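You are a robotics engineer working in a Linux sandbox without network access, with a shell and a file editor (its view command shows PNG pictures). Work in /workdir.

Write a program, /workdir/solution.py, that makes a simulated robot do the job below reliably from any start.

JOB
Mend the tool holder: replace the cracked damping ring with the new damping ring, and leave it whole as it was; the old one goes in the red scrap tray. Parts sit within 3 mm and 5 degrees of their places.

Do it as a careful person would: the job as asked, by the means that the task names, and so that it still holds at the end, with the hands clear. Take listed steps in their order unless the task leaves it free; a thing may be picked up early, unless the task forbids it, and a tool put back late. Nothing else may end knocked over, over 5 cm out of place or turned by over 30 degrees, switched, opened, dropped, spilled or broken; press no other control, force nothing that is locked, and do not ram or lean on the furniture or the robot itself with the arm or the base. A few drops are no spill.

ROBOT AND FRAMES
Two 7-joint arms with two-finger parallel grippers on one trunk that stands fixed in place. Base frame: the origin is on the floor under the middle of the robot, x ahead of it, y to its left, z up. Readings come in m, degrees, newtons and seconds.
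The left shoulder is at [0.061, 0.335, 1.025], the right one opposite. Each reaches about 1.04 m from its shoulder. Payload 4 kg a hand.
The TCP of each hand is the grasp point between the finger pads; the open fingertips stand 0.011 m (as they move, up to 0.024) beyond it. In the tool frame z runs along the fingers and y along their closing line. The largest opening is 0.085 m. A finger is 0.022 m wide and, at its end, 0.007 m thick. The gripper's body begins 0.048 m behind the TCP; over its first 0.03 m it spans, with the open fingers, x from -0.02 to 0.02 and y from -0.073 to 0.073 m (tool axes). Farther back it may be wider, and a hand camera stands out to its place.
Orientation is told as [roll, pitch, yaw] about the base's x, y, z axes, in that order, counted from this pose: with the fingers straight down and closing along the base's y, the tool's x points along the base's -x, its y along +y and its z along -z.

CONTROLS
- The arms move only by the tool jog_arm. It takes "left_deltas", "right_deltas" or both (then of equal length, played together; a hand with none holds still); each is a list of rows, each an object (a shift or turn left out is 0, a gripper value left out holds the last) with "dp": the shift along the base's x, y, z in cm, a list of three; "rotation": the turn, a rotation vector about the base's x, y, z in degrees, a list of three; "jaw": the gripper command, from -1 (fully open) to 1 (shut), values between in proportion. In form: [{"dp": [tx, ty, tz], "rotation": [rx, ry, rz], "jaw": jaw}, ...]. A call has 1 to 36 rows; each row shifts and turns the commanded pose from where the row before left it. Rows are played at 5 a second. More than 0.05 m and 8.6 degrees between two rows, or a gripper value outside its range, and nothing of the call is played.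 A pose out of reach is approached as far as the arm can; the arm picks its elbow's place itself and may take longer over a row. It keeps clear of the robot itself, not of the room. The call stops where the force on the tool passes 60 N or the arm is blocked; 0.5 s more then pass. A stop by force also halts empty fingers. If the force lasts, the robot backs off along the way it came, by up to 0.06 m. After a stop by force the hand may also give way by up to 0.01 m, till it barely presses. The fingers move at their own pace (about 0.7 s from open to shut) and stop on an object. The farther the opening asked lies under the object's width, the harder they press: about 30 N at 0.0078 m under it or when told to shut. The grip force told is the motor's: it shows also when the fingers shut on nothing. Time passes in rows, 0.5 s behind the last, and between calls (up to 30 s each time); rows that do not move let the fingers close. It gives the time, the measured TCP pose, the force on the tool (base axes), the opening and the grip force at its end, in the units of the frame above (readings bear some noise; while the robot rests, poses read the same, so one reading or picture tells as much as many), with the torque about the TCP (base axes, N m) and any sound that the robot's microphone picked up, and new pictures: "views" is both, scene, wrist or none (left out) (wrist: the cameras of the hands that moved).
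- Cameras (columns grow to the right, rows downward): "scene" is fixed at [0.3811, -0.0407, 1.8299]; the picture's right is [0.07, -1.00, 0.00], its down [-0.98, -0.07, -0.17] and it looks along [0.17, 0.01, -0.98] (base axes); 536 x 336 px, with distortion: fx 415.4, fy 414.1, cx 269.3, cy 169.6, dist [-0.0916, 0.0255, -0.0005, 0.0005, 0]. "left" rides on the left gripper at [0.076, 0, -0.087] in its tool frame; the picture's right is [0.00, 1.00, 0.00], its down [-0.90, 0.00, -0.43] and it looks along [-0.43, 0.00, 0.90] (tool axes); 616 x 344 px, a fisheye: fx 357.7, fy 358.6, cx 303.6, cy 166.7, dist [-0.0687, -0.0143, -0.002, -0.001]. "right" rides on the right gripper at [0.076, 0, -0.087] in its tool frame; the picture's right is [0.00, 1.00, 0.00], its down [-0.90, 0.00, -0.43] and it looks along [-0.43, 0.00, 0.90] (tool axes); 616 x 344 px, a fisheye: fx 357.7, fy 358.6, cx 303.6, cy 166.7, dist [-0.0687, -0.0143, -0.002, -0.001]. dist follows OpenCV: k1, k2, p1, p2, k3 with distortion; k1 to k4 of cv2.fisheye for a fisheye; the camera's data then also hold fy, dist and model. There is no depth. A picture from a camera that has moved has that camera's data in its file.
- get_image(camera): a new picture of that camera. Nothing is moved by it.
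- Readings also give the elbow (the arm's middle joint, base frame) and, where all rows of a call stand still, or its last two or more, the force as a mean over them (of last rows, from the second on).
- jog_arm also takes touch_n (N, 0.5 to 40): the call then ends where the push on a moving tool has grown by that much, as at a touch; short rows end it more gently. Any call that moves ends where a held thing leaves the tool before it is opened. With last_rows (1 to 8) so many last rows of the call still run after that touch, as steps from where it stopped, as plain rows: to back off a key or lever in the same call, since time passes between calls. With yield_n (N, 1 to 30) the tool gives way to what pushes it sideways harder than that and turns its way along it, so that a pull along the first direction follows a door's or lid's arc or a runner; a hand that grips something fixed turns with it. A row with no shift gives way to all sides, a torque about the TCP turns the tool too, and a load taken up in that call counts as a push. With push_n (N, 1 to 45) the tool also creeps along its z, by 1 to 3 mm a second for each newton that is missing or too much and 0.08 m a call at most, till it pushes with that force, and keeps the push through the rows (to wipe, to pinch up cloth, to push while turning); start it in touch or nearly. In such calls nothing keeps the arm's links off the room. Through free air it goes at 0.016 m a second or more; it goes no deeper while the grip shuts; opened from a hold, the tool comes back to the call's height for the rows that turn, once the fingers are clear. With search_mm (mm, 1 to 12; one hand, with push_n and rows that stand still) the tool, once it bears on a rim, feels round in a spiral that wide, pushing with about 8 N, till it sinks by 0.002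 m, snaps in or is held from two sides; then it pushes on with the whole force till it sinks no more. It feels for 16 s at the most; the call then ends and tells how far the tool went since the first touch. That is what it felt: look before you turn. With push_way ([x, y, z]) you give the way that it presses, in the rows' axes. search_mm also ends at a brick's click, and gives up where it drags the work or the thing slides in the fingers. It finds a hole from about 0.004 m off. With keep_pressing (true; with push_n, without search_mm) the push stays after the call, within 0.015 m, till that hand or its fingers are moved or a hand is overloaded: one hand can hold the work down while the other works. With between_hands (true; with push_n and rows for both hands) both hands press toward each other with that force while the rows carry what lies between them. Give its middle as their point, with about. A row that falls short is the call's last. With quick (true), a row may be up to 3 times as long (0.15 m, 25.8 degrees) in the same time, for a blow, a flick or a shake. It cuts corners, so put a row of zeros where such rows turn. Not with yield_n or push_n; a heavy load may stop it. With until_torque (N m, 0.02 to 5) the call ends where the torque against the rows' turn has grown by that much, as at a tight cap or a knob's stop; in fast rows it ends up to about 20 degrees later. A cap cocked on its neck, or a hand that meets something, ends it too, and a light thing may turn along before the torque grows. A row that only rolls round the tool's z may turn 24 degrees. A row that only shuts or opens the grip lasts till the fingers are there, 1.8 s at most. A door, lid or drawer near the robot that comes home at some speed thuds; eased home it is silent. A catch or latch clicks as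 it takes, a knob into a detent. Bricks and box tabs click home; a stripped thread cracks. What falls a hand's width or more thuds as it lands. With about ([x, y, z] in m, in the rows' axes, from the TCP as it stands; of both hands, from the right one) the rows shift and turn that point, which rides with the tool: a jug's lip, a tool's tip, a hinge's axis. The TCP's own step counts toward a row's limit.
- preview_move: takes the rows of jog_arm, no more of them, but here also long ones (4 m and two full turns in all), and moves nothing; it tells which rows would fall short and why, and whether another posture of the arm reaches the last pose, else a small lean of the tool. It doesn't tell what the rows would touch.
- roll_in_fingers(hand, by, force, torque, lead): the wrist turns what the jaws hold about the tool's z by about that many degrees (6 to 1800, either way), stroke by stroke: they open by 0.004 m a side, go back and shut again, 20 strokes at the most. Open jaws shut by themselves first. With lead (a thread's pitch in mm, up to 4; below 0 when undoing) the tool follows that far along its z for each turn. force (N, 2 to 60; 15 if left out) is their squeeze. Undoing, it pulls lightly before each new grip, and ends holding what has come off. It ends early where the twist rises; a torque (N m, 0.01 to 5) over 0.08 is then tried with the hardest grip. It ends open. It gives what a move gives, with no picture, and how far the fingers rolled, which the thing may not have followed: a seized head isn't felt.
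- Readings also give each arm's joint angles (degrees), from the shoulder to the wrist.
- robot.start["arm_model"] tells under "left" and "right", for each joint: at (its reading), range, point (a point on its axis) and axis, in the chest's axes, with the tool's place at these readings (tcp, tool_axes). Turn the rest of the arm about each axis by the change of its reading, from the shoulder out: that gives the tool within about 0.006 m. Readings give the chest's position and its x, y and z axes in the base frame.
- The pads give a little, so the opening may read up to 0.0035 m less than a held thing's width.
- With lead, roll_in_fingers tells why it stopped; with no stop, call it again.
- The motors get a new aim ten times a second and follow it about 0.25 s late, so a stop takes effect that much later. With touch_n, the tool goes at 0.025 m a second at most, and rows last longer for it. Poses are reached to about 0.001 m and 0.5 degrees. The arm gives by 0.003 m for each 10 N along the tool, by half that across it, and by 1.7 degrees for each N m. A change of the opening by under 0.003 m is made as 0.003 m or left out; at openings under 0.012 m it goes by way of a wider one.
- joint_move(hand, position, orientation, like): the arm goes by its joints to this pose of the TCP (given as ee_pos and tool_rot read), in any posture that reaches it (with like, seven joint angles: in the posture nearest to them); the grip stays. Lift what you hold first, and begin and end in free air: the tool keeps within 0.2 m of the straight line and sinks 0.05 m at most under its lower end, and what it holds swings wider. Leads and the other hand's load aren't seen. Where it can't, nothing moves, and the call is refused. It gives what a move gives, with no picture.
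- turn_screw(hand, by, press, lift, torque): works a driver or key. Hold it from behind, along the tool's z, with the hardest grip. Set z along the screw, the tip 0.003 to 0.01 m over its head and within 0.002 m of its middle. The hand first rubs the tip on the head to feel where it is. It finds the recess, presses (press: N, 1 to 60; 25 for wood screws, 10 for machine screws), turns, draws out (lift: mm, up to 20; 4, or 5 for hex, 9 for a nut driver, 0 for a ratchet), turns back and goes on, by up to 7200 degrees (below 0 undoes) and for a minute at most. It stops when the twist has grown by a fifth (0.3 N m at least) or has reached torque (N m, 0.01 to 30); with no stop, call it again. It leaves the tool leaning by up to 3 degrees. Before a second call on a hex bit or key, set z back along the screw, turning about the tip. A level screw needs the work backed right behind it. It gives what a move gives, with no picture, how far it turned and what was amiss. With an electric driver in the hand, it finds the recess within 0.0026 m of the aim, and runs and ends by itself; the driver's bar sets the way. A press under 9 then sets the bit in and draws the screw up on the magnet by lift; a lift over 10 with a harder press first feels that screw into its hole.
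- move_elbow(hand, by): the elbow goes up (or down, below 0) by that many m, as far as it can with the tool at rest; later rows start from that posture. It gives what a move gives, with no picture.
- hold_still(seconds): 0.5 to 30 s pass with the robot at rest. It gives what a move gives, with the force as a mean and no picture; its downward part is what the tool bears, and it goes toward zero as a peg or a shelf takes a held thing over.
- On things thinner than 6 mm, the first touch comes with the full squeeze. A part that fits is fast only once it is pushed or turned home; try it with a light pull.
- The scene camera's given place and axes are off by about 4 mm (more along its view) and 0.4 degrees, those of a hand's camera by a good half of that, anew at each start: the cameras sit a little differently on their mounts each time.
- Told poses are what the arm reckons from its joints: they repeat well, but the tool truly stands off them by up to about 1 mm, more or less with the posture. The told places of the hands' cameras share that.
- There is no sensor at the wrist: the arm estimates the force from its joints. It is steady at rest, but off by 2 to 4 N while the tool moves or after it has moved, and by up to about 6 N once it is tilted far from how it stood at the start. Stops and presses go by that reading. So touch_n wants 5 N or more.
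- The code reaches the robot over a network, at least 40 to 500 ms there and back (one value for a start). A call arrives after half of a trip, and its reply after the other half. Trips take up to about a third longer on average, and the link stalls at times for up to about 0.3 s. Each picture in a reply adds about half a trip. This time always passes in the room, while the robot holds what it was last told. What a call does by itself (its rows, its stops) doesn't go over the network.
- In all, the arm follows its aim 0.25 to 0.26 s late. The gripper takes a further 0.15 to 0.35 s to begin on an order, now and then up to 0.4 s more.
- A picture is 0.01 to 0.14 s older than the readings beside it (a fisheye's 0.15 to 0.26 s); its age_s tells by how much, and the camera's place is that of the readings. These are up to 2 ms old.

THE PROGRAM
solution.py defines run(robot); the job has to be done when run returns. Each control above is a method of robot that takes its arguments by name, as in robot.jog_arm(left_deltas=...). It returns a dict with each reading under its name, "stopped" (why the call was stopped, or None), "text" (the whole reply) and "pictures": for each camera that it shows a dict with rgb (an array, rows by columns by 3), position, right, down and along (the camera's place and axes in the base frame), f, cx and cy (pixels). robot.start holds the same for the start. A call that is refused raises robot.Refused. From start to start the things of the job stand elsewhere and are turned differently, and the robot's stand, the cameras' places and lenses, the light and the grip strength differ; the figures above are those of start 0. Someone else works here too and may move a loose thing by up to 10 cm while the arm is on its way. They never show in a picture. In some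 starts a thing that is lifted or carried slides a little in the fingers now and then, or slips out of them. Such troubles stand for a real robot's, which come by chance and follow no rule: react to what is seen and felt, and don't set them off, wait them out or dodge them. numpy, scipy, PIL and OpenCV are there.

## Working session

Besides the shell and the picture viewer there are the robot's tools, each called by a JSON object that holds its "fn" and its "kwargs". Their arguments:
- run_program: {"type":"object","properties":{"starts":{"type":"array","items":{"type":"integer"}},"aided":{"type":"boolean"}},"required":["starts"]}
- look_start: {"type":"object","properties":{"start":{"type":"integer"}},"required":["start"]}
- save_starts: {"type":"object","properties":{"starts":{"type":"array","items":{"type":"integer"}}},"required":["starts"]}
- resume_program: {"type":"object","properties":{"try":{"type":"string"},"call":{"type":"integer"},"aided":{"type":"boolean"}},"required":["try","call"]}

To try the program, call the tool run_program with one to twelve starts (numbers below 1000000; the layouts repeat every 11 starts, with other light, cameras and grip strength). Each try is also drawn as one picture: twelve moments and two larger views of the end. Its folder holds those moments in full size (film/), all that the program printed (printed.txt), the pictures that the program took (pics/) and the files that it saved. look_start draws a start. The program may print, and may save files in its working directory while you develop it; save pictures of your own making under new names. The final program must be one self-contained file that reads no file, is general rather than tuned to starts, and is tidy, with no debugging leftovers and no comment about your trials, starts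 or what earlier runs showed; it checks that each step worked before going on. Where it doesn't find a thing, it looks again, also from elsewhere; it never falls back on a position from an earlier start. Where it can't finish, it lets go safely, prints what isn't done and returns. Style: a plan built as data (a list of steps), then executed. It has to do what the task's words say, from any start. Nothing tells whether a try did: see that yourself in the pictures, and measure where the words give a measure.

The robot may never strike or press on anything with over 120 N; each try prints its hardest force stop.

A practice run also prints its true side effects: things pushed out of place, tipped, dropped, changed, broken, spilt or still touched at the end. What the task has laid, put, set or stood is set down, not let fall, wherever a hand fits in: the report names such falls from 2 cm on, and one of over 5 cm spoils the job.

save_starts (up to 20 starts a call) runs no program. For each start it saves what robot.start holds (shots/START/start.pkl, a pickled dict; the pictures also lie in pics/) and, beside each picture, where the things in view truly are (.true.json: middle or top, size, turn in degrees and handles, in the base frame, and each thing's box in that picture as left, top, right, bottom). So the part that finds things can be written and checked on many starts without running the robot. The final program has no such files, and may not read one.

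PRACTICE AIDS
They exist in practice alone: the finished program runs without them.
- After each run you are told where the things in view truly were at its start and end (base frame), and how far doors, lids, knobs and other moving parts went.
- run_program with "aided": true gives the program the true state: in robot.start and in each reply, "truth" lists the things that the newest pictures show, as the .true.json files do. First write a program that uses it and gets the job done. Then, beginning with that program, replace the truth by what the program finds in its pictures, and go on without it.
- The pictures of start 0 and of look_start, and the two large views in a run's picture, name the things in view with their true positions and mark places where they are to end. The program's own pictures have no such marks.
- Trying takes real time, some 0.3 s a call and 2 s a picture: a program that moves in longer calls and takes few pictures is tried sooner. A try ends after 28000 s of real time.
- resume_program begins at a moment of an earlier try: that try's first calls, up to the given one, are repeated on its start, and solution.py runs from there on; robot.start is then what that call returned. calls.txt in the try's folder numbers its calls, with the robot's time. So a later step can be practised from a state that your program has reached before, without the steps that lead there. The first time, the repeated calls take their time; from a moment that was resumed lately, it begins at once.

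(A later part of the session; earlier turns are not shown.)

View /workdir/tmp/scenes.png

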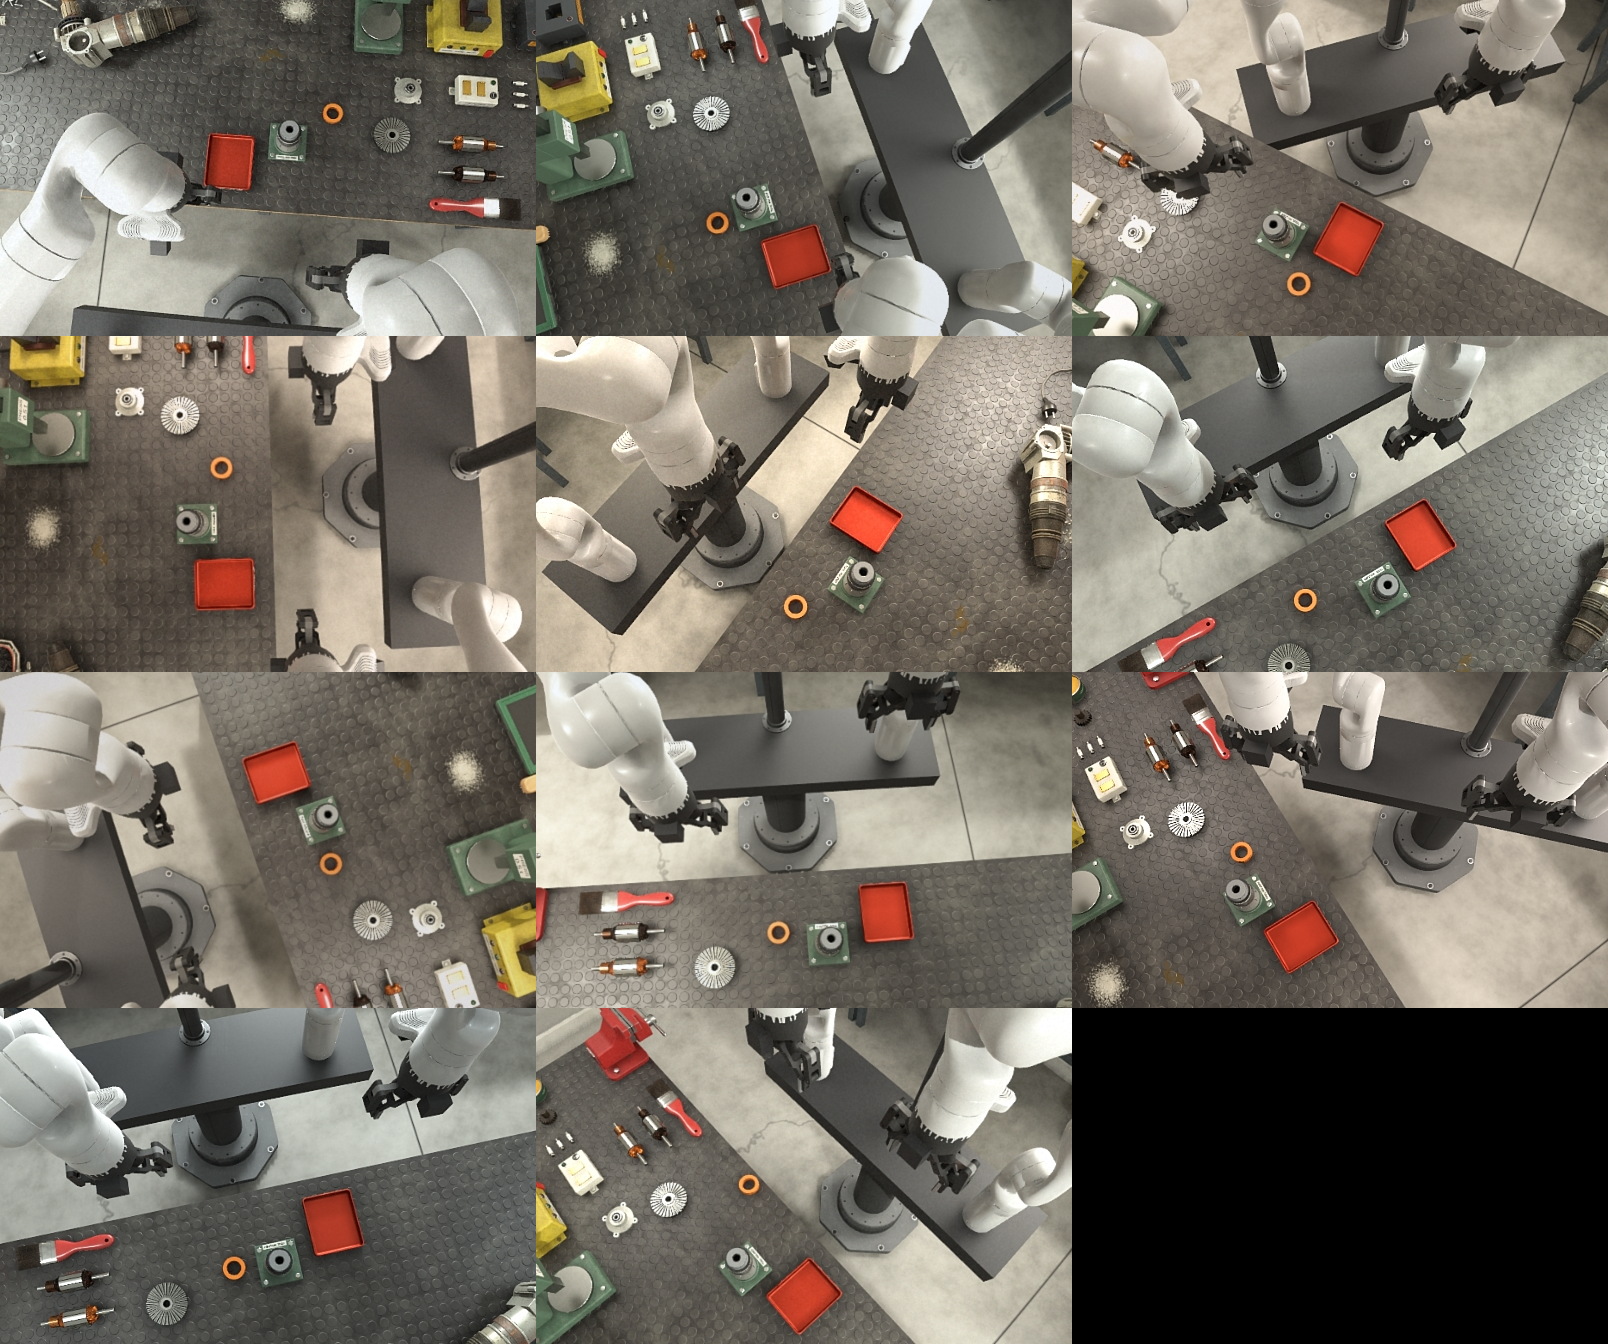

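View /workdir/tmp/rights.png

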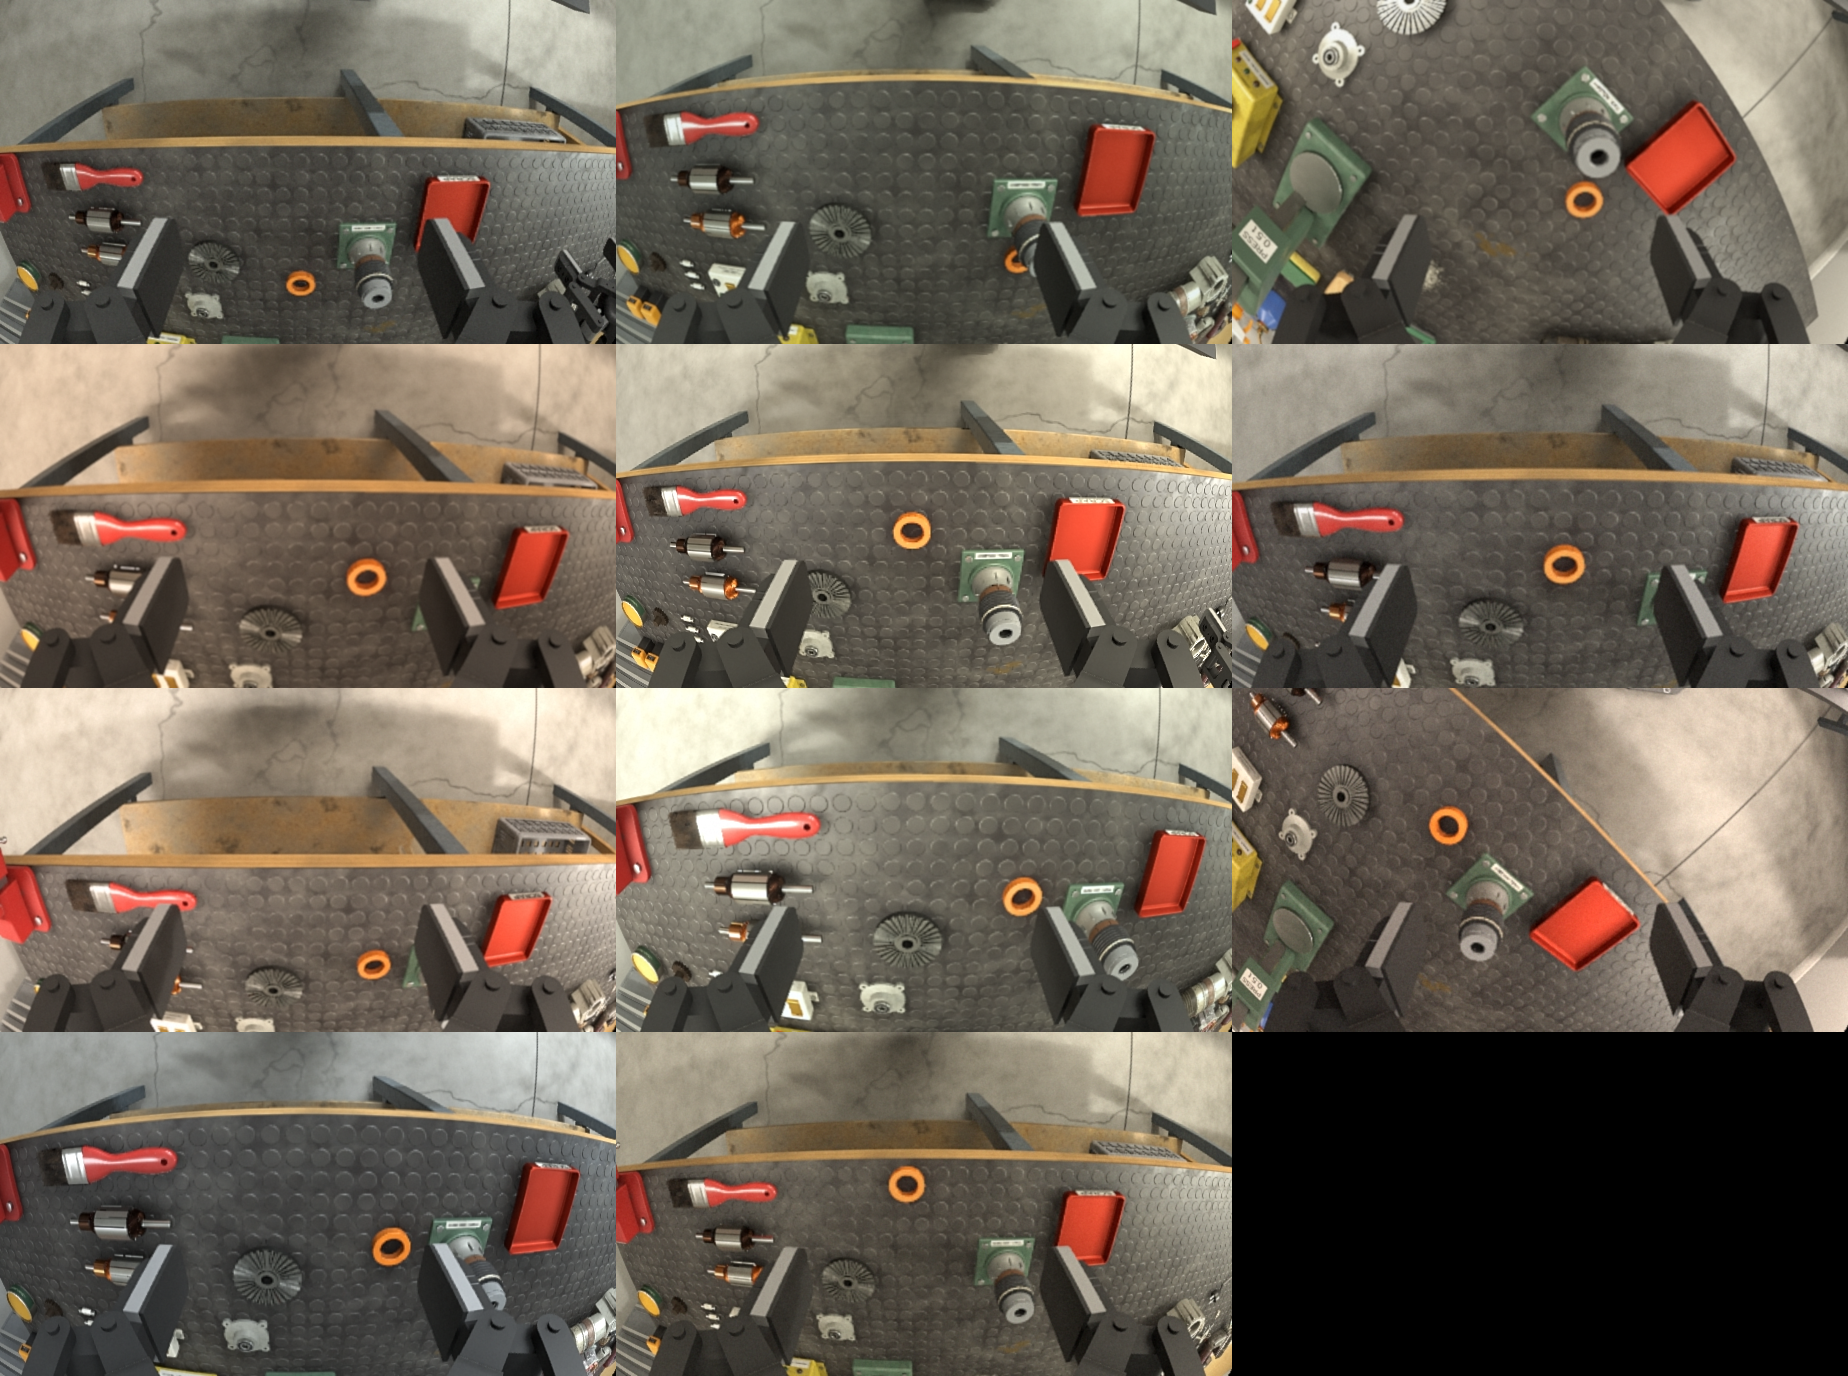

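```bash
cd /workdir; mkdir -p dev; cat > dev/base.py <<'EOF'
import numpy as np, cv2, pickle, json
from scipy.spatial.transform import Rotation as Rot

def rpy(r): return Rot.from_euler('xyz', r, degrees=True)

class Arm:
    def __init__(s, robot, hand):
        s.robot=robot; s.hand=hand; s.last=robot.start; s.jaw=-1
    @property
    def pos(s): return np.array(s.last[s.hand+'_ee_pos'])
    @property
    def rot(s): return rpy(s.last[s.hand+'_tool_rot'])
    def jog(s, rows, **kw):
        s.last=s.robot.jog_arm(**{s.hand+'_deltas':rows}, **kw)
        r=s.last;h=s.hand
        print('t=%.1f'%r['clock'], 'pos',r[h+'_ee_pos'],'rot',r[h+'_tool_rot'],'F',r[h+'_ft_force'],'T',r.get(h+'_torque'),'w',r[h+'_gripper_width'],'gf',r[h+'_gripper_force'],'stop',r['stopped'])
        return s.last
    def goto(s, p, rot=None, step=0.04, jaw=None, **kw):
        d=np.array(p)-s.pos
        rv=np.zeros(3) if rot is None else (rpy(rot)*s.rot.inv()).as_rotvec(degrees=True)
        n=int(max(1,np.ceil(np.linalg.norm(d)/step),np.ceil(np.linalg.norm(rv)/8)))
        row={'dp':list(map(float,d/n*100)),'rotation':list(map(float,rv/n))}
        if jaw is not None: row['jaw']=jaw
        while n>36:
            s.jog([row]*36); n-=36
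        return s.jog([row]*n, **kw)
    def grip(s, jaw, **kw):
        return s.jog([{'jaw':jaw}], **kw)
def truth(r):
    return {t['name']:t for t in r.get('truth',[])}
EOF
cat dev/base.py > solution.py; cat >> solution.py <<'EOF'
def run(robot):
    print(robot.start.keys())
    print(robot.start['truth'])
    T=truth(robot.start)
    c=np.array(T['dust cap']['centre'])
    a=Arm(robot,'right')
    a.goto([c[0]-0.02,c[1],1.06],[0,0,0])
    r=a.goto([c[0],c[1],1.0],[0,0,0],views='wrist')
    print(r['text'])
    a.goto([c[0]-0.03,c[1],1.03],[0,0,0])
    r=a.goto([c[0]-0.06,c[1],0.96],[0,-35,0],views='wrist')
    r=a.goto([c[0]-0.06,c[1],0.92],[0,-55,0],views='wrist')
    a.goto([c[0]-0.08,c[1],1.04],[0,0,0])
    a.goto([c[0],c[1]-0.08,1.04],[0,0,90])
    r=a.goto([c[0],c[1]-0.06,0.96],[0,-35,90],views='wrist')
    r=a.goto([c[0],c[1]-0.06,0.93],[0,-50,90],views='wrist')
    a.goto([c[0],c[1]-0.08,1.04],[0,0,90])
    n=np.array(T['new damping ring']['centre'])
    a.goto([n[0],n[1],1.04],[0,0,0])
    a.goto([n[0],n[1],0.90],[0,0,0],views='both')
EOF
```

```text
(no output)
```

{"fn": "run_program", "kwargs": {"starts": [0], "aided": true}}

```text
start 0: the program ran to its end; ended at 21 s after 12 calls; force stops 0; side effects: none; picture: runs/002_start0/film.png
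truly, at the start (base frame, m): new damping ring middle [0.699, -0.165, 0.857], turned 135.0 degrees; locking sleeve middle [0.62, -0.06, 0.936], turned -90.0 degrees; dust cap middle [0.62, -0.06, 0.964], turned -90.0 degrees; cracked damping ring middle [0.62, -0.06, 0.912], turned -90.0 degrees; scrap tray top [0.56, 0.075, 0.854], turned -90.0 degrees; red scrap tray middle [0.56, 0.075, 0.861], turned -90.0 degrees
truly, at the end (base frame, m): new damping ring middle [0.699, -0.165, 0.857], turned 135.0 degrees; locking sleeve middle [0.62, -0.06, 0.936], turned -90.0 degrees; dust cap middle [0.62, -0.06, 0.964], turned -90.0 degrees; cracked damping ring middle [0.62, -0.06, 0.912], turned -90.0 degrees; scrap tray top [0.56, 0.075, 0.854], turned -90.0 degrees; face gear middle [0.655, -0.31, 0.857], turned -90.0 degrees; ball bearing started in its seat middle [0.775, -0.35, 0.872], slid to 0.0 (shut 0.0, open 0.006); motor end shield middle [0.775, -0.35, 0.86], turned -90.0 degrees; red scrap tray middle [0.56, 0.075, 0.861], turned -90.0 degrees; press ram middle [0.94, -0.27, 1.042], slid to 0.0 (shut 0.0, open 0.032); new armature middle [0.645, -0.5, 0.871], turned -90.0 degrees; scorched armature middle [0.57, -0.5, 0.871], turned -90.0 degrees; fuse test key middle [0.771, -0.556, 0.88], slid to -0.0 (shut 0.0, open 0.002); grease brush middle [0.495, -0.52, 0.858], turned -90.0 degrees; armature tester switch middle [0.879, -0.544, 0.885], turned to -9.0 degrees (shut -9.0, open 9.0)
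truly, parts that move: ball bearing started in its seat slides from 0 (shut) to 6 (open) mm: 0 at the start, 0 to 0 on the way, 0 at the end; press ram slides from 0 (shut) to 32 (open) mm: 0 at the start, 0 to 0 on the way, 0 at the end; fuse test key slides from 0 (shut) to 2 (open) mm: -0 at the start, -0 to -0 on the way, -0 at the end; armature tester switch turns from -9 (shut) to 9 (open) degrees: -9 at the start, -9 to -9 on the way, -9 at the end
'name': 'scrap tray', 'top': [0.56, 0.075, 0.854], 'size': [0.104, 0.124], 'yaw': -90.0}, {'name': 'red scrap tray', 'centre': [0.56, 0.075, 0.861], 'size': [0.11, 0.13, 0.022], 'yaw': -90.0, 'tilt': 0, 'foot_top_z': [0.85, 0.872]}]
t=2.4 pos [0.5999, -0.0604, 1.0597] rot [0.0, 0.1, 0.0] F [0.1, -1.0, 1.0] T [0.05, 0.09, -0.2] w 0.0852 gf 0.0 stop None
t=3.3 pos [0.6208, -0.0594, 1.0003] rot [0.0, 0.0, 0.0] F [-0.8, 0.3, 1.3] T [-0.32, -0.08, 0.04] w 0.0852 gf 0.1 stop None
clock: 3.3
left_ee_pos: [0.4438, 0.1193, 1.1291]
left_tool_rot: [0.0, 0.0, 0.0]
left_ft_force: [-0.4, -0.2, 0.0]
left_torque: [-0.1, -0.21, -0.01]
left_gripper_width: 0.0852
left_gripper_force: 0.2
left_joint angles: [13.0, 18.8, -23.6, 70.1, 7.4, 92.5, 144.9]
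left_elbow: [0.191, 0.3059, 1.4239]
right_ee_pos: [0.6208, -0.0594, 1.0003]
right_tool_rot: [0.0, 0.0, 0.0]
right_ft_force: [-0.8, 0.3, 1.3]
right_torque: [-0.32, -0.08, 0.04]
right_gripper_width: 0.0852
right_gripper_force: 0.1
right_joint angles: [26.5, 47.1, 2.7, 43.2, -2.0, 89.8, 155.3]
right_elbow: [0.3381, -0.197, 1.3111]
right joints allow a turn about the tool's z of: [350.0, -20.0]
chest position: [-0.0001, 0.0, 1.0247]
chest axes: [[1.0, 0.0, 0.0001], [0.0, 1.0, 0.0], [-0.0001, 0.0, 1.0]]
t=4.3 pos [0.5889, -0.0603, 1.0297] rot [0.0, -0.1, 0.0] F [0.8, -1.3, 0.4] T [0.32, 0.18, -0.07] w 0.0852 gf 0.1 stop None
t=6.0 pos [0.5613, -0.0604, 0.9608] rot [0.0, -34.9, 0.1] F [1.5, -0.4, 1.2] T [-0.03, 0.16, -0.01] w 0.0852 gf 0.0 stop None
t=7.5 pos [0.5593, -0.0588, 0.92] rot [0.2, -54.8, -0.4] F [0.6, -0.8, 1.2] T [0.13, 0.09, -0.02] w 0.0852 gf 0.0 stop None
t=10.7 pos [0.54, -0.0611, 1.0383] rot [0.2, -0.5, 0.1] F [-0.6, 0.2, 0.4] T [-0.11, 0.14, 0.04] w 0.0852 gf 0.1 stop None
t=13.8 pos [0.5875, -0.1084, 1.0385] rot [-0.3, -0.1, 53.8] F [0.8, -0.8, 0.1] T [0.09, 0.18, 0.11] w 0.0852 gf 0.1 stop None
t=15.3 pos [0.5874, -0.1083, 1.0331] rot [0.4, -2.5, 56.0] F [0.4, 1.1, -0.3] T [-0.08, 0.05, 0.01] w 0.0852 gf 0.1 stop None
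t=16.1 pos [0.5896, -0.1115, 1.0251] rot [1.7, -6.4, 58.2] F [-1.0, 0.1, 0.5] T [-0.12, -0.05, -0.08] w 0.0852 gf 0.1 stop None
t=16.9 pos [0.5894, -0.1113, 1.0246] rot [1.8, -6.4, 58.2] F [-0.8, -0.1, 0.6] T [0.1, -0.13, -0.03] w 0.0852 gf 0.1 stop None
t=19.6 pos [0.6987, -0.1653, 1.0393] rot [-0.2, -0.1, 0.1] F [0.7, -0.5, 0.2] T [-0.02, 0.17, 0.05] w 0.0852 gf 0.0 stop None
t=21.3 pos [0.6987, -0.1643, 0.9006] rot [-0.3, 0.0, 0.2] F [-0.6, -2.1, 1.4] T [0.16, -0.18, 0.13] w 0.0852 gf 0.1 stop None
```

```bash
cd /workdir; ls -R runs/002_start0 | head -50; cat runs/002_start0/calls.txt; python3 -c "
import cv2,glob,numpy as np
fs=sorted(glob.glob('runs/002_start0/pics/*right.png'))
print(fs)
ims=[cv2.resize(cv2.imread(f),None,fx=1.5,fy=1.5,interpolation=cv2.INTER_CUBIC) for f in fs]
while len(ims)%2: ims.append(ims[0]*0)
cv2.imwrite('tmp/m.png',np.vstack([np.hstack(ims[i:i+2]) for i in range(0,len(ims),2)]))
"
```

```text
runs/002_start0:
calls.txt
film
film.png
pics
printed.txt
solution.py

runs/002_start0/film:
00_0s.png
01_0s.png
02_6s.png
03_6s.png
04_14s.png
05_14s.png
06_20s.png
07_20s.png
08_21s.png
09_21s.png
10_21s.png
11_21s.png

runs/002_start0/pics:
000_left.json
000_left.png
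000_right.json
000_right.png
000_scene.json
000_scene.png
002_right.json
002_right.png
004_right.json
004_right.png
006_right.json
006_right.png
010_right.json
010_right.png
011_right.json
011_right.png
015_right.json
015_right.png
015_scene.json
015_scene.png
1 2.4 s jog_arm
2 3.3 s jog_arm
3 4.3 s jog_arm
4 6.0 s jog_arm
5 7.5 s jog_arm
6 10.7 s jog_arm
7 13.8 s jog_arm
8 15.3 s jog_arm
9 16.1 s jog_arm
10 16.9 s jog_arm
11 19.6 s jog_arm
12 21.3 s jog_arm
['runs/002_start0/pics/000_right.png', 'runs/002_start0/pics/002_right.png', 'runs/002_start0/pics/004_right.png', 'runs/002_start0/pics/006_right.png', 'runs/002_start0/pics/010_right.png', 'runs/002_start0/pics/011_right.png', 'runs/002_start0/pics/015_right.png']
```

View /workdir/tmp/m.png

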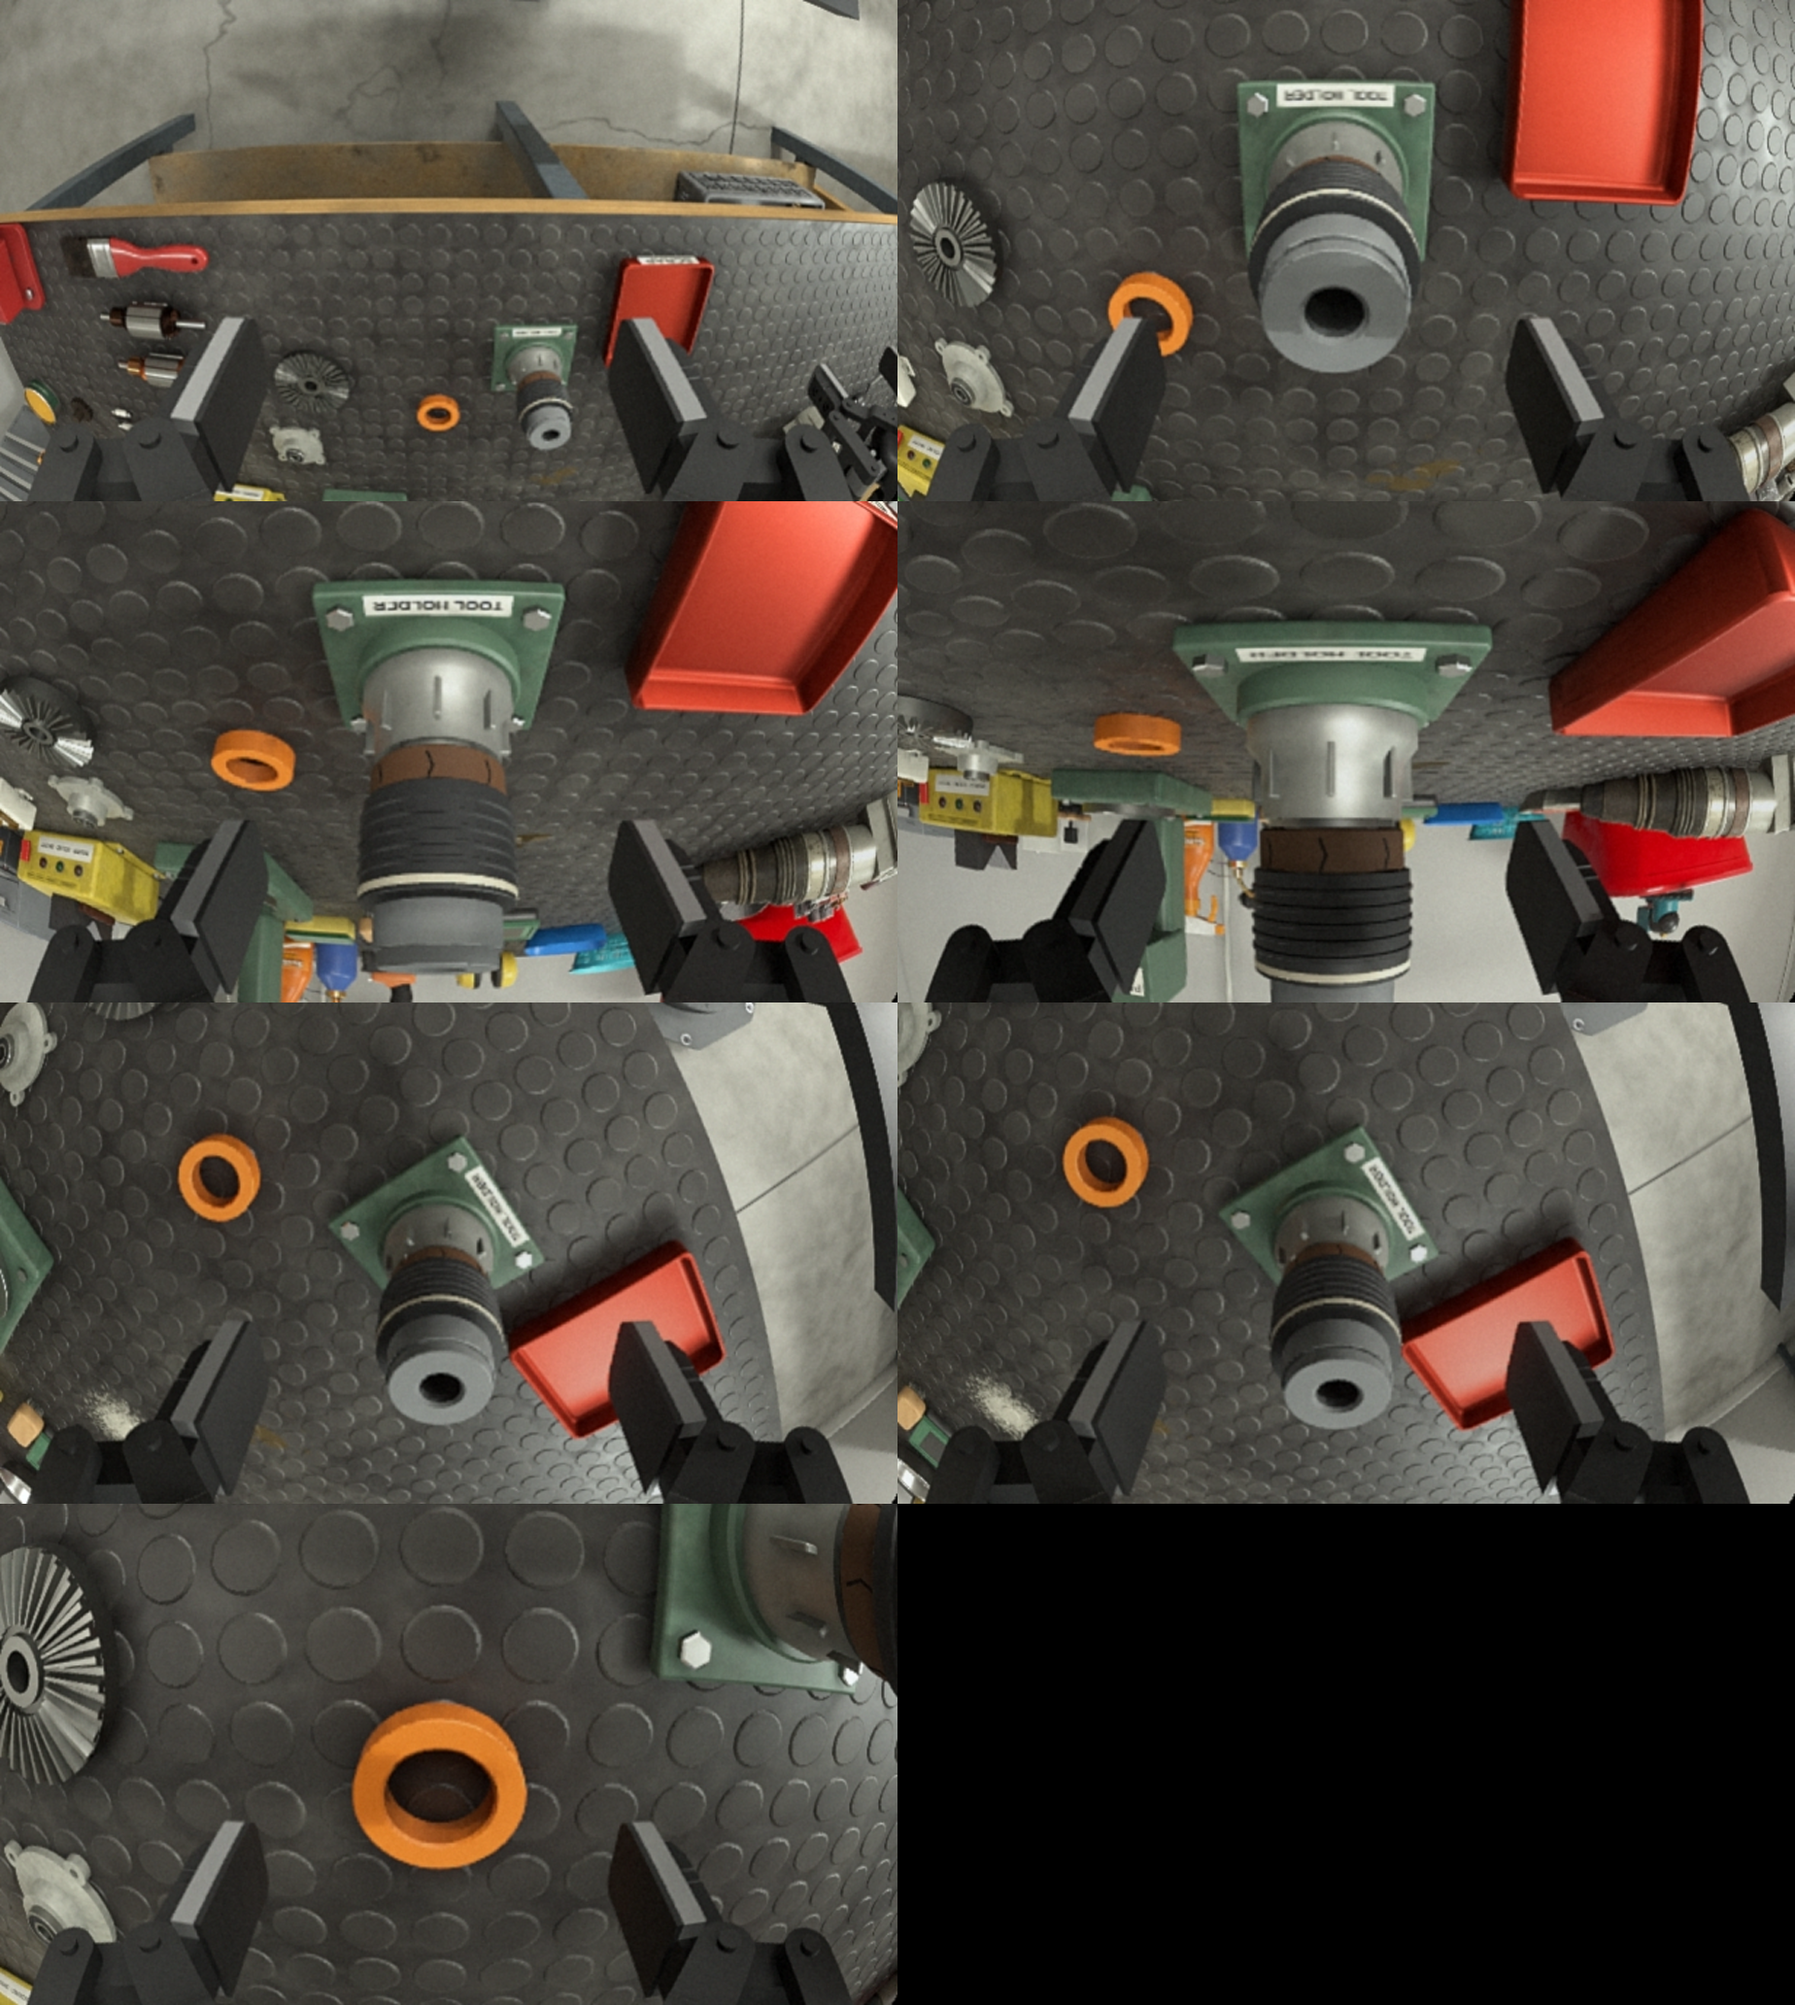

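```bash
cd /workdir; cat dev/base.py > solution.py; cat >> solution.py <<'EOF'
def jw(w): return 1-2*w/0.085
def run(robot):
    T=truth(robot.start)
    c=np.array(T['dust cap']['centre'])
    a=Arm(robot,'right')
    a.goto([c[0],c[1],1.03],[0,0,0])
    a.goto([c[0],c[1],0.980],[0,0,0],step=0.01,views='wrist',jaw=jw(0.06))
    a.goto([c[0],c[1],0.980],[0,0,0],step=0.01)
    r=a.grip(1,views='wrist')
    print(r['text'])
    for i in range(10):
        r=a.jog([{'dp':[0,0,0.15]},{},{}])
        print([l for l in r['text'].split('\n') if not l.startswith(('left','right','chest','clock'))], list(r.keys())[-4:])
    a.jog([{'dp':[0,0,1]}]*3,views='wrist')
EOF
```

```text
(no output)
```

{"fn": "run_program", "kwargs": {"starts": [0], "aided": true}}

```text
start 0: the program ran to its end; ended at 19 s after 15 calls; force stops 0; side effects: holder cap is still touched; picture: runs/003_start0/film.png
truly, at the start (base frame, m): new damping ring middle [0.699, -0.165, 0.857], turned 135.0 degrees; locking sleeve middle [0.62, -0.06, 0.936], turned -90.0 degrees; dust cap middle [0.62, -0.06, 0.964], turned -90.0 degrees; cracked damping ring middle [0.62, -0.06, 0.912], turned -90.0 degrees; scrap tray top [0.56, 0.075, 0.854], turned -90.0 degrees; red scrap tray middle [0.56, 0.075, 0.861], turned -90.0 degrees
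truly, at the end (base frame, m): new damping ring middle [0.699, -0.165, 0.857], turned 135.0 degrees; locking sleeve middle [0.62, -0.06, 0.936], turned -90.0 degrees; dust cap middle [0.62, -0.06, 1.009], turned -90.0 degrees; cracked damping ring middle [0.62, -0.06, 0.912], turned -90.0 degrees; scrap tray top [0.56, 0.075, 0.854], turned -90.0 degrees; red scrap tray middle [0.56, 0.075, 0.861], turned -90.0 degrees; face gear middle [0.655, -0.31, 0.857], turned -90.0 degrees; ball bearing started in its seat middle [0.775, -0.35, 0.872], slid to 0.0 (shut 0.0, open 0.006); motor end shield middle [0.775, -0.35, 0.86], turned -90.0 degrees; press ram middle [0.94, -0.27, 1.042], slid to 0.0 (shut 0.0, open 0.032)
truly, parts that move: ball bearing started in its seat slides from 0 (shut) to 6 (open) mm: 0 at the start, 0 to 0 on the way, 0 at the end; press ram slides from 0 (shut) to 32 (open) mm: 0 at the start, 0 to 0 on the way, 0 at the end
 144.9]
left_elbow: [0.191, 0.3059, 1.4239]
right_ee_pos: [0.6192, -0.06, 0.9808]
right_tool_rot: [-0.1, -0.4, 0.0]
right_ft_force: [1.0, -0.1, 4.0]
right_mean force: [0.69, -0.06, 2.41]
right_torque: [-0.02, 0.16, -0.13]
right_gripper_width: 0.042
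right_gripper_force: 29.7
right_joint angles: [26.6, 46.6, 2.3, 47.7, -1.4, 85.5, 155.0]
right_elbow: [0.3359, -0.1981, 1.314]
right joints allow a turn about the tool's z of: [350.0, -20.0]
chest position: [0.0, 0.0, 1.0247]
chest axes: [[1.0, 0.0, 0.0], [0.0, 1.0, 0.0], [0.0, 0.0, 1.0]]
t=7.8 pos [0.6192, -0.06, 0.9808] rot [-0.1, -0.4, 0.0] F [1.5, 0.2, -0.5] T [0.03, 0.13, -0.11] w 0.042 gf 29.5 stop None
[] ['chest position', 'chest axes', 'truth', 'pictures']
t=8.9 pos [0.6192, -0.06, 0.9808] rot [-0.1, -0.3, 0.0] F [1.0, 0.2, -3.7] T [0.02, 0.14, -0.13] w 0.042 gf 29.7 stop None
[] ['chest position', 'chest axes', 'truth', 'pictures']
t=10.1 pos [0.6197, -0.0599, 0.9853] rot [-0.1, -0.4, 0.0] F [-0.8, 0.0, -0.3] T [0.12, -0.11, 0.09] w 0.042 gf 29.9 stop None
['heard: pop'] ['chest axes', 'heard', 'truth', 'pictures']
t=11.3 pos [0.6195, -0.0597, 0.9861] rot [-0.1, -0.4, 0.0] F [-1.3, 0.2, -0.7] T [-0.05, -0.13, -0.1] w 0.042 gf 30.1 stop None
[] ['chest position', 'chest axes', 'truth', 'pictures']
t=12.4 pos [0.6193, -0.0601, 0.9879] rot [-0.1, -0.4, 0.0] F [-1.3, 1.3, -0.7] T [-0.18, -0.12, -0.06] w 0.042 gf 29.3 stop None
[] ['chest position', 'chest axes', 'truth', 'pictures']
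t=13.6 pos [0.6195, -0.0601, 0.9891] rot [-0.1, -0.4, 0.0] F [0.0, 1.5, -1.2] T [-0.19, 0.12, 0.02] w 0.042 gf 29.1 stop None
[] ['chest position', 'chest axes', 'truth', 'pictures']
t=14.8 pos [0.6194, -0.0598, 0.9909] rot [-0.1, -0.4, 0.0] F [1.3, -0.5, -1.1] T [0.07, 0.17, -0.26] w 0.042 gf 30.1 stop None
[] ['chest position', 'chest axes', 'truth', 'pictures']
t=15.9 pos [0.6193, -0.0599, 0.9921] rot [-0.1, -0.4, 0.0] F [1.6, -0.6, -1.5] T [0.1, 0.22, -0.16] w 0.042 gf 29.4 stop None
[] ['chest position', 'chest axes', 'truth', 'pictures']
t=17.1 pos [0.6193, -0.0597, 0.9938] rot [-0.1, -0.4, 0.0] F [0.1, -1.5, -1.0] T [0.26, 0.07, -0.05] w 0.042 gf 30.0 stop None
[] ['chest position', 'chest axes', 'truth', 'pictures']
t=18.2 pos [0.6194, -0.0599, 0.9954] rot [-0.1, -0.4, 0.0] F [0.8, -1.6, 0.7] T [0.16, 0.18, -0.14] w 0.042 gf 29.5 stop None
[] ['chest position', 'chest axes', 'truth', 'pictures']
t=19.4 pos [0.6197, -0.0603, 1.0255] rot [-0.1, -0.4, 0.0] F [1.0, 0.2, -2.2] T [-0.07, 0.23, -0.1] w 0.042 gf 29.5 stop None
```

```bash
cd /workdir; cat >> dev/base.py <<'EOF'
def jw(w): return 1-2*w/0.085
def extra(r): print('   ',[l for l in r['text'].split('\n') if not l.startswith(('left','right','chest','clock'))])
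EOF
cat dev/base.py > solution.py; cat >> solution.py <<'EOF'
def side(a,c):
    a.goto([c[0]-0.06,c[1],1.03],[0,0,0],jaw=-1)
    a.goto([c[0]-0.06,c[1],0.97],[0,-45,0],views='wrist')
    a.goto([c[0]-0.06,c[1],1.03],[0,0,0])
    a.goto([c[0],c[1],1.01],[0,0,0],views='wrist')
def run(robot):
    c=np.array([0.62,-0.06])
    a=Arm(robot,'right')
    p=[0.54,-0.17]
    a.goto([*p,1.03],[0,0,0])
    a.goto([*p,0.89],[0,0,0])
    extra(a.goto([*p,0.87],[0,0,0],step=0.003,touch_n=6,views='wrist'))
    a.grip(jw(0.07))
    a.goto([*p,0.90],[0,0,0],step=0.01,views='wrist')
    a.goto([*p,1.03],[0,0,0])
    side(a,c)
    a.goto([*c,0.957],[0,0,0],step=0.01)
    a.goto([*c,0.957],[0,0,0],step=0.01)
    a.grip(1,views='wrist')
    for i in range(6):
        extra(a.jog([{'dp':[0,0,0.15]},{},{}]))
    a.jog([{'dp':[0,0,1]}]*7,views='wrist')
    p=[0.62,-0.19]
    a.goto([*p,1.03],[0,0,0])
    a.goto([*p,0.905],[0,0,0])
    extra(a.goto([*p,0.88],[0,0,0],step=0.003,touch_n=6,views='wrist'))
    a.grip(jw(0.075))
    a.goto([*p,0.92],[0,0,0],step=0.01,views='wrist')
    a.goto([*p,1.03],[0,0,0])
    side(a,c)
    a.goto([*c,0.930],[0,0,0],step=0.01,touch_n=8)
    a.goto([*c,0.930],[0,0,0],step=0.01,touch_n=8)
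    a.grip(1,views='wrist')
    for i in range(6):
        extra(a.jog([{'dp':[0,0,0.15]},{},{}]))
    a.jog([{'dp':[0,0,1]}]*8,views='wrist')
    p=[0.56,0.075]
    a.goto([*p,1.03],[0,0,0])
    a.goto([*p,0.895],[0,0,0])
    extra(a.goto([*p,0.87],[0,0,0],step=0.003,touch_n=6,views='wrist'))
    a.grip(jw(0.065))
    a.goto([*p,0.92],[0,0,0],step=0.01,views='wrist')
    a.goto([*p,1.03],[0,0,0])
    side(a,c)
EOF
```

```text
(no output)
```

{"fn": "resume_program", "kwargs": {"try": "003_start0", "call": 15, "aided": true}}

```text
start 0: the program ran to its end; ended at 98 s after 50 calls; force stops 0; side effects: none; picture: runs/004_start0/film.png
truly, at the start (base frame, m): new damping ring middle [0.699, -0.165, 0.857], turned 135.0 degrees; locking sleeve middle [0.62, -0.06, 0.936], turned -90.0 degrees; dust cap middle [0.62, -0.06, 0.964], turned -90.0 degrees; cracked damping ring middle [0.62, -0.06, 0.912], turned -90.0 degrees; scrap tray top [0.56, 0.075, 0.854], turned -90.0 degrees; red scrap tray middle [0.56, 0.075, 0.861], turned -90.0 degrees
truly, at the end (base frame, m): new damping ring middle [0.699, -0.165, 0.857], turned 135.0 degrees; locking sleeve middle [0.62, -0.19, 0.868], turned -90.0 degrees; dust cap middle [0.54, -0.169, 0.86], turned -90.0 degrees; cracked damping ring middle [0.559, 0.075, 0.861], turned -90.0 degrees; scrap tray top [0.56, 0.075, 0.854], turned -90.0 degrees; red scrap tray middle [0.56, 0.075, 0.861], turned -90.0 degrees; face gear middle [0.655, -0.31, 0.857], turned -90.0 degrees; ball bearing started in its seat middle [0.775, -0.35, 0.872], slid to 0.0 (shut 0.0, open 0.006); motor end shield middle [0.775, -0.35, 0.86], turned -90.0 degrees; press ram middle [0.94, -0.27, 1.042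], slid to 0.0 (shut 0.0, open 0.032)
truly, parts that move: ball bearing started in its seat slides from 0 (shut) to 6 (open) mm: 0 at the start, 0 to 0 on the way, 0 at the end; press ram slides from 0 (shut) to 32 (open) mm: 0 at the start, 0 to 0 on the way, 0 at the end; fuse test key slides from 0 (shut) to 2 (open) mm: -0 at the start, -0 to -0 on the way, -0 at the end; armature tester switch turns from -9 (shut) to 9 (open) degrees: -9 at the start, -9 to -9 on the way, -9 at the end
 gf 28.2 stop None
t=73.3 pos [0.6201, -0.0598, 0.9319] rot [0.0, 0.0, -0.1] F [1.1, 0.5, 2.9] T [-0.2, 0.1, 0.14] w 0.048 gf 29.2 stop None
    []
t=74.5 pos [0.6199, -0.0598, 0.933] rot [0.0, 0.0, -0.1] F [0.9, 0.1, 2.6] T [-0.23, 0.09, 0.14] w 0.048 gf 28.7 stop None
    []
t=75.7 pos [0.6203, -0.0601, 0.9352] rot [0.0, 0.0, -0.1] F [0.0, -0.2, 1.6] T [-0.08, 0.02, -0.04] w 0.048 gf 28.7 stop None
    []
t=76.8 pos [0.62, -0.06, 0.9363] rot [0.0, 0.0, -0.1] F [-0.4, -0.4, 1.5] T [-0.17, -0.18, -0.18] w 0.048 gf 29.0 stop None
    []
t=78.0 pos [0.62, -0.06, 0.9378] rot [0.0, 0.0, -0.1] F [-0.1, -0.5, 1.7] T [-0.1, -0.28, -0.06] w 0.048 gf 29.0 stop None
    []
t=79.2 pos [0.62, -0.0602, 0.9391] rot [0.0, 0.0, -0.1] F [-0.6, 0.4, 0.6] T [-0.2, -0.06, -0.17] w 0.048 gf 28.5 stop None
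    []
t=81.8 pos [0.6198, -0.0598, 1.0195] rot [0.0, -0.1, -0.1] F [1.1, -0.1, 0.8] T [-0.05, 0.23, 0.13] w 0.0292 gf 26.9 stop None
t=83.2 pos [0.5604, 0.075, 1.0299] rot [-0.1, -0.2, -0.1] F [0.7, 0.0, 1.0] T [-0.07, 0.05, 0.01] w 0.0292 gf 26.9 stop None
t=84.7 pos [0.5603, 0.075, 0.8947] rot [0.1, 0.2, -0.1] F [1.2, 1.6, 0.8] T [-0.17, 0.17, -0.05] w 0.0292 gf 27.0 stop None
t=86.7 pos [0.5597, 0.0749, 0.8832] rot [0.1, 0.2, 0.0] F [1.1, -1.0, 2.2] T [0.09, 0.21, 0.05] w 0.0292 gf 26.9 stop stopped in row 7 (right hand): the force on the tool changed by as much as was asked; the commanded pose now lies on the row's line, as far along as the tool got
    ["stopped in row 7 (right hand): the force on the tool changed by as much as was asked; the commanded pose now lies on the row's line, as far along as the tool got"]
t=88.0 pos [0.5597, 0.0749, 0.8832] rot [0.1, 0.2, 0.0] F [1.2, -0.7, 1.9] T [0.1, 0.2, 0.07] w 0.0652 gf 0.0 stop None
t=89.5 pos [0.5603, 0.0752, 0.9199] rot [-0.2, 0.1, 0.4] F [0.7, 1.5, -0.5] T [-0.25, 0.06, -0.07] w 0.0652 gf 0.1 stop None
t=90.7 pos [0.5599, 0.0748, 1.03] rot [0.2, -0.1, -0.3] F [0.6, 0.3, -0.5] T [-0.25, 0.26, 0.03] w 0.0652 gf 0.0 stop None
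t=92.1 pos [0.5594, -0.0606, 1.0297] rot [0.2, -0.1, -0.1] F [-0.4, 1.5, -0.4] T [-0.15, 0.16, 0.09] w 0.0852 gf 0.0 stop None
t=94.3 pos [0.561, -0.0601, 0.9698] rot [-0.7, -44.7, 0.5] F [0.2, 0.6, 0.5] T [-0.2, -0.04, -0.01] w 0.0852 gf 0.0 stop None
t=96.4 pos [0.5595, -0.0588, 1.0313] rot [0.2, -0.2, 0.0] F [-0.3, -0.1, -1.6] T [-0.1, 0.07, -0.01] w 0.0852 gf 0.0 stop None
t=97.6 pos [0.6195, -0.061, 1.0081] rot [-0.1, 0.2, -0.1] F [0.1, 1.4, 0.3] T [-0.26, 0.1, 0.09] w 0.0852 gf 0.1 stop None
```

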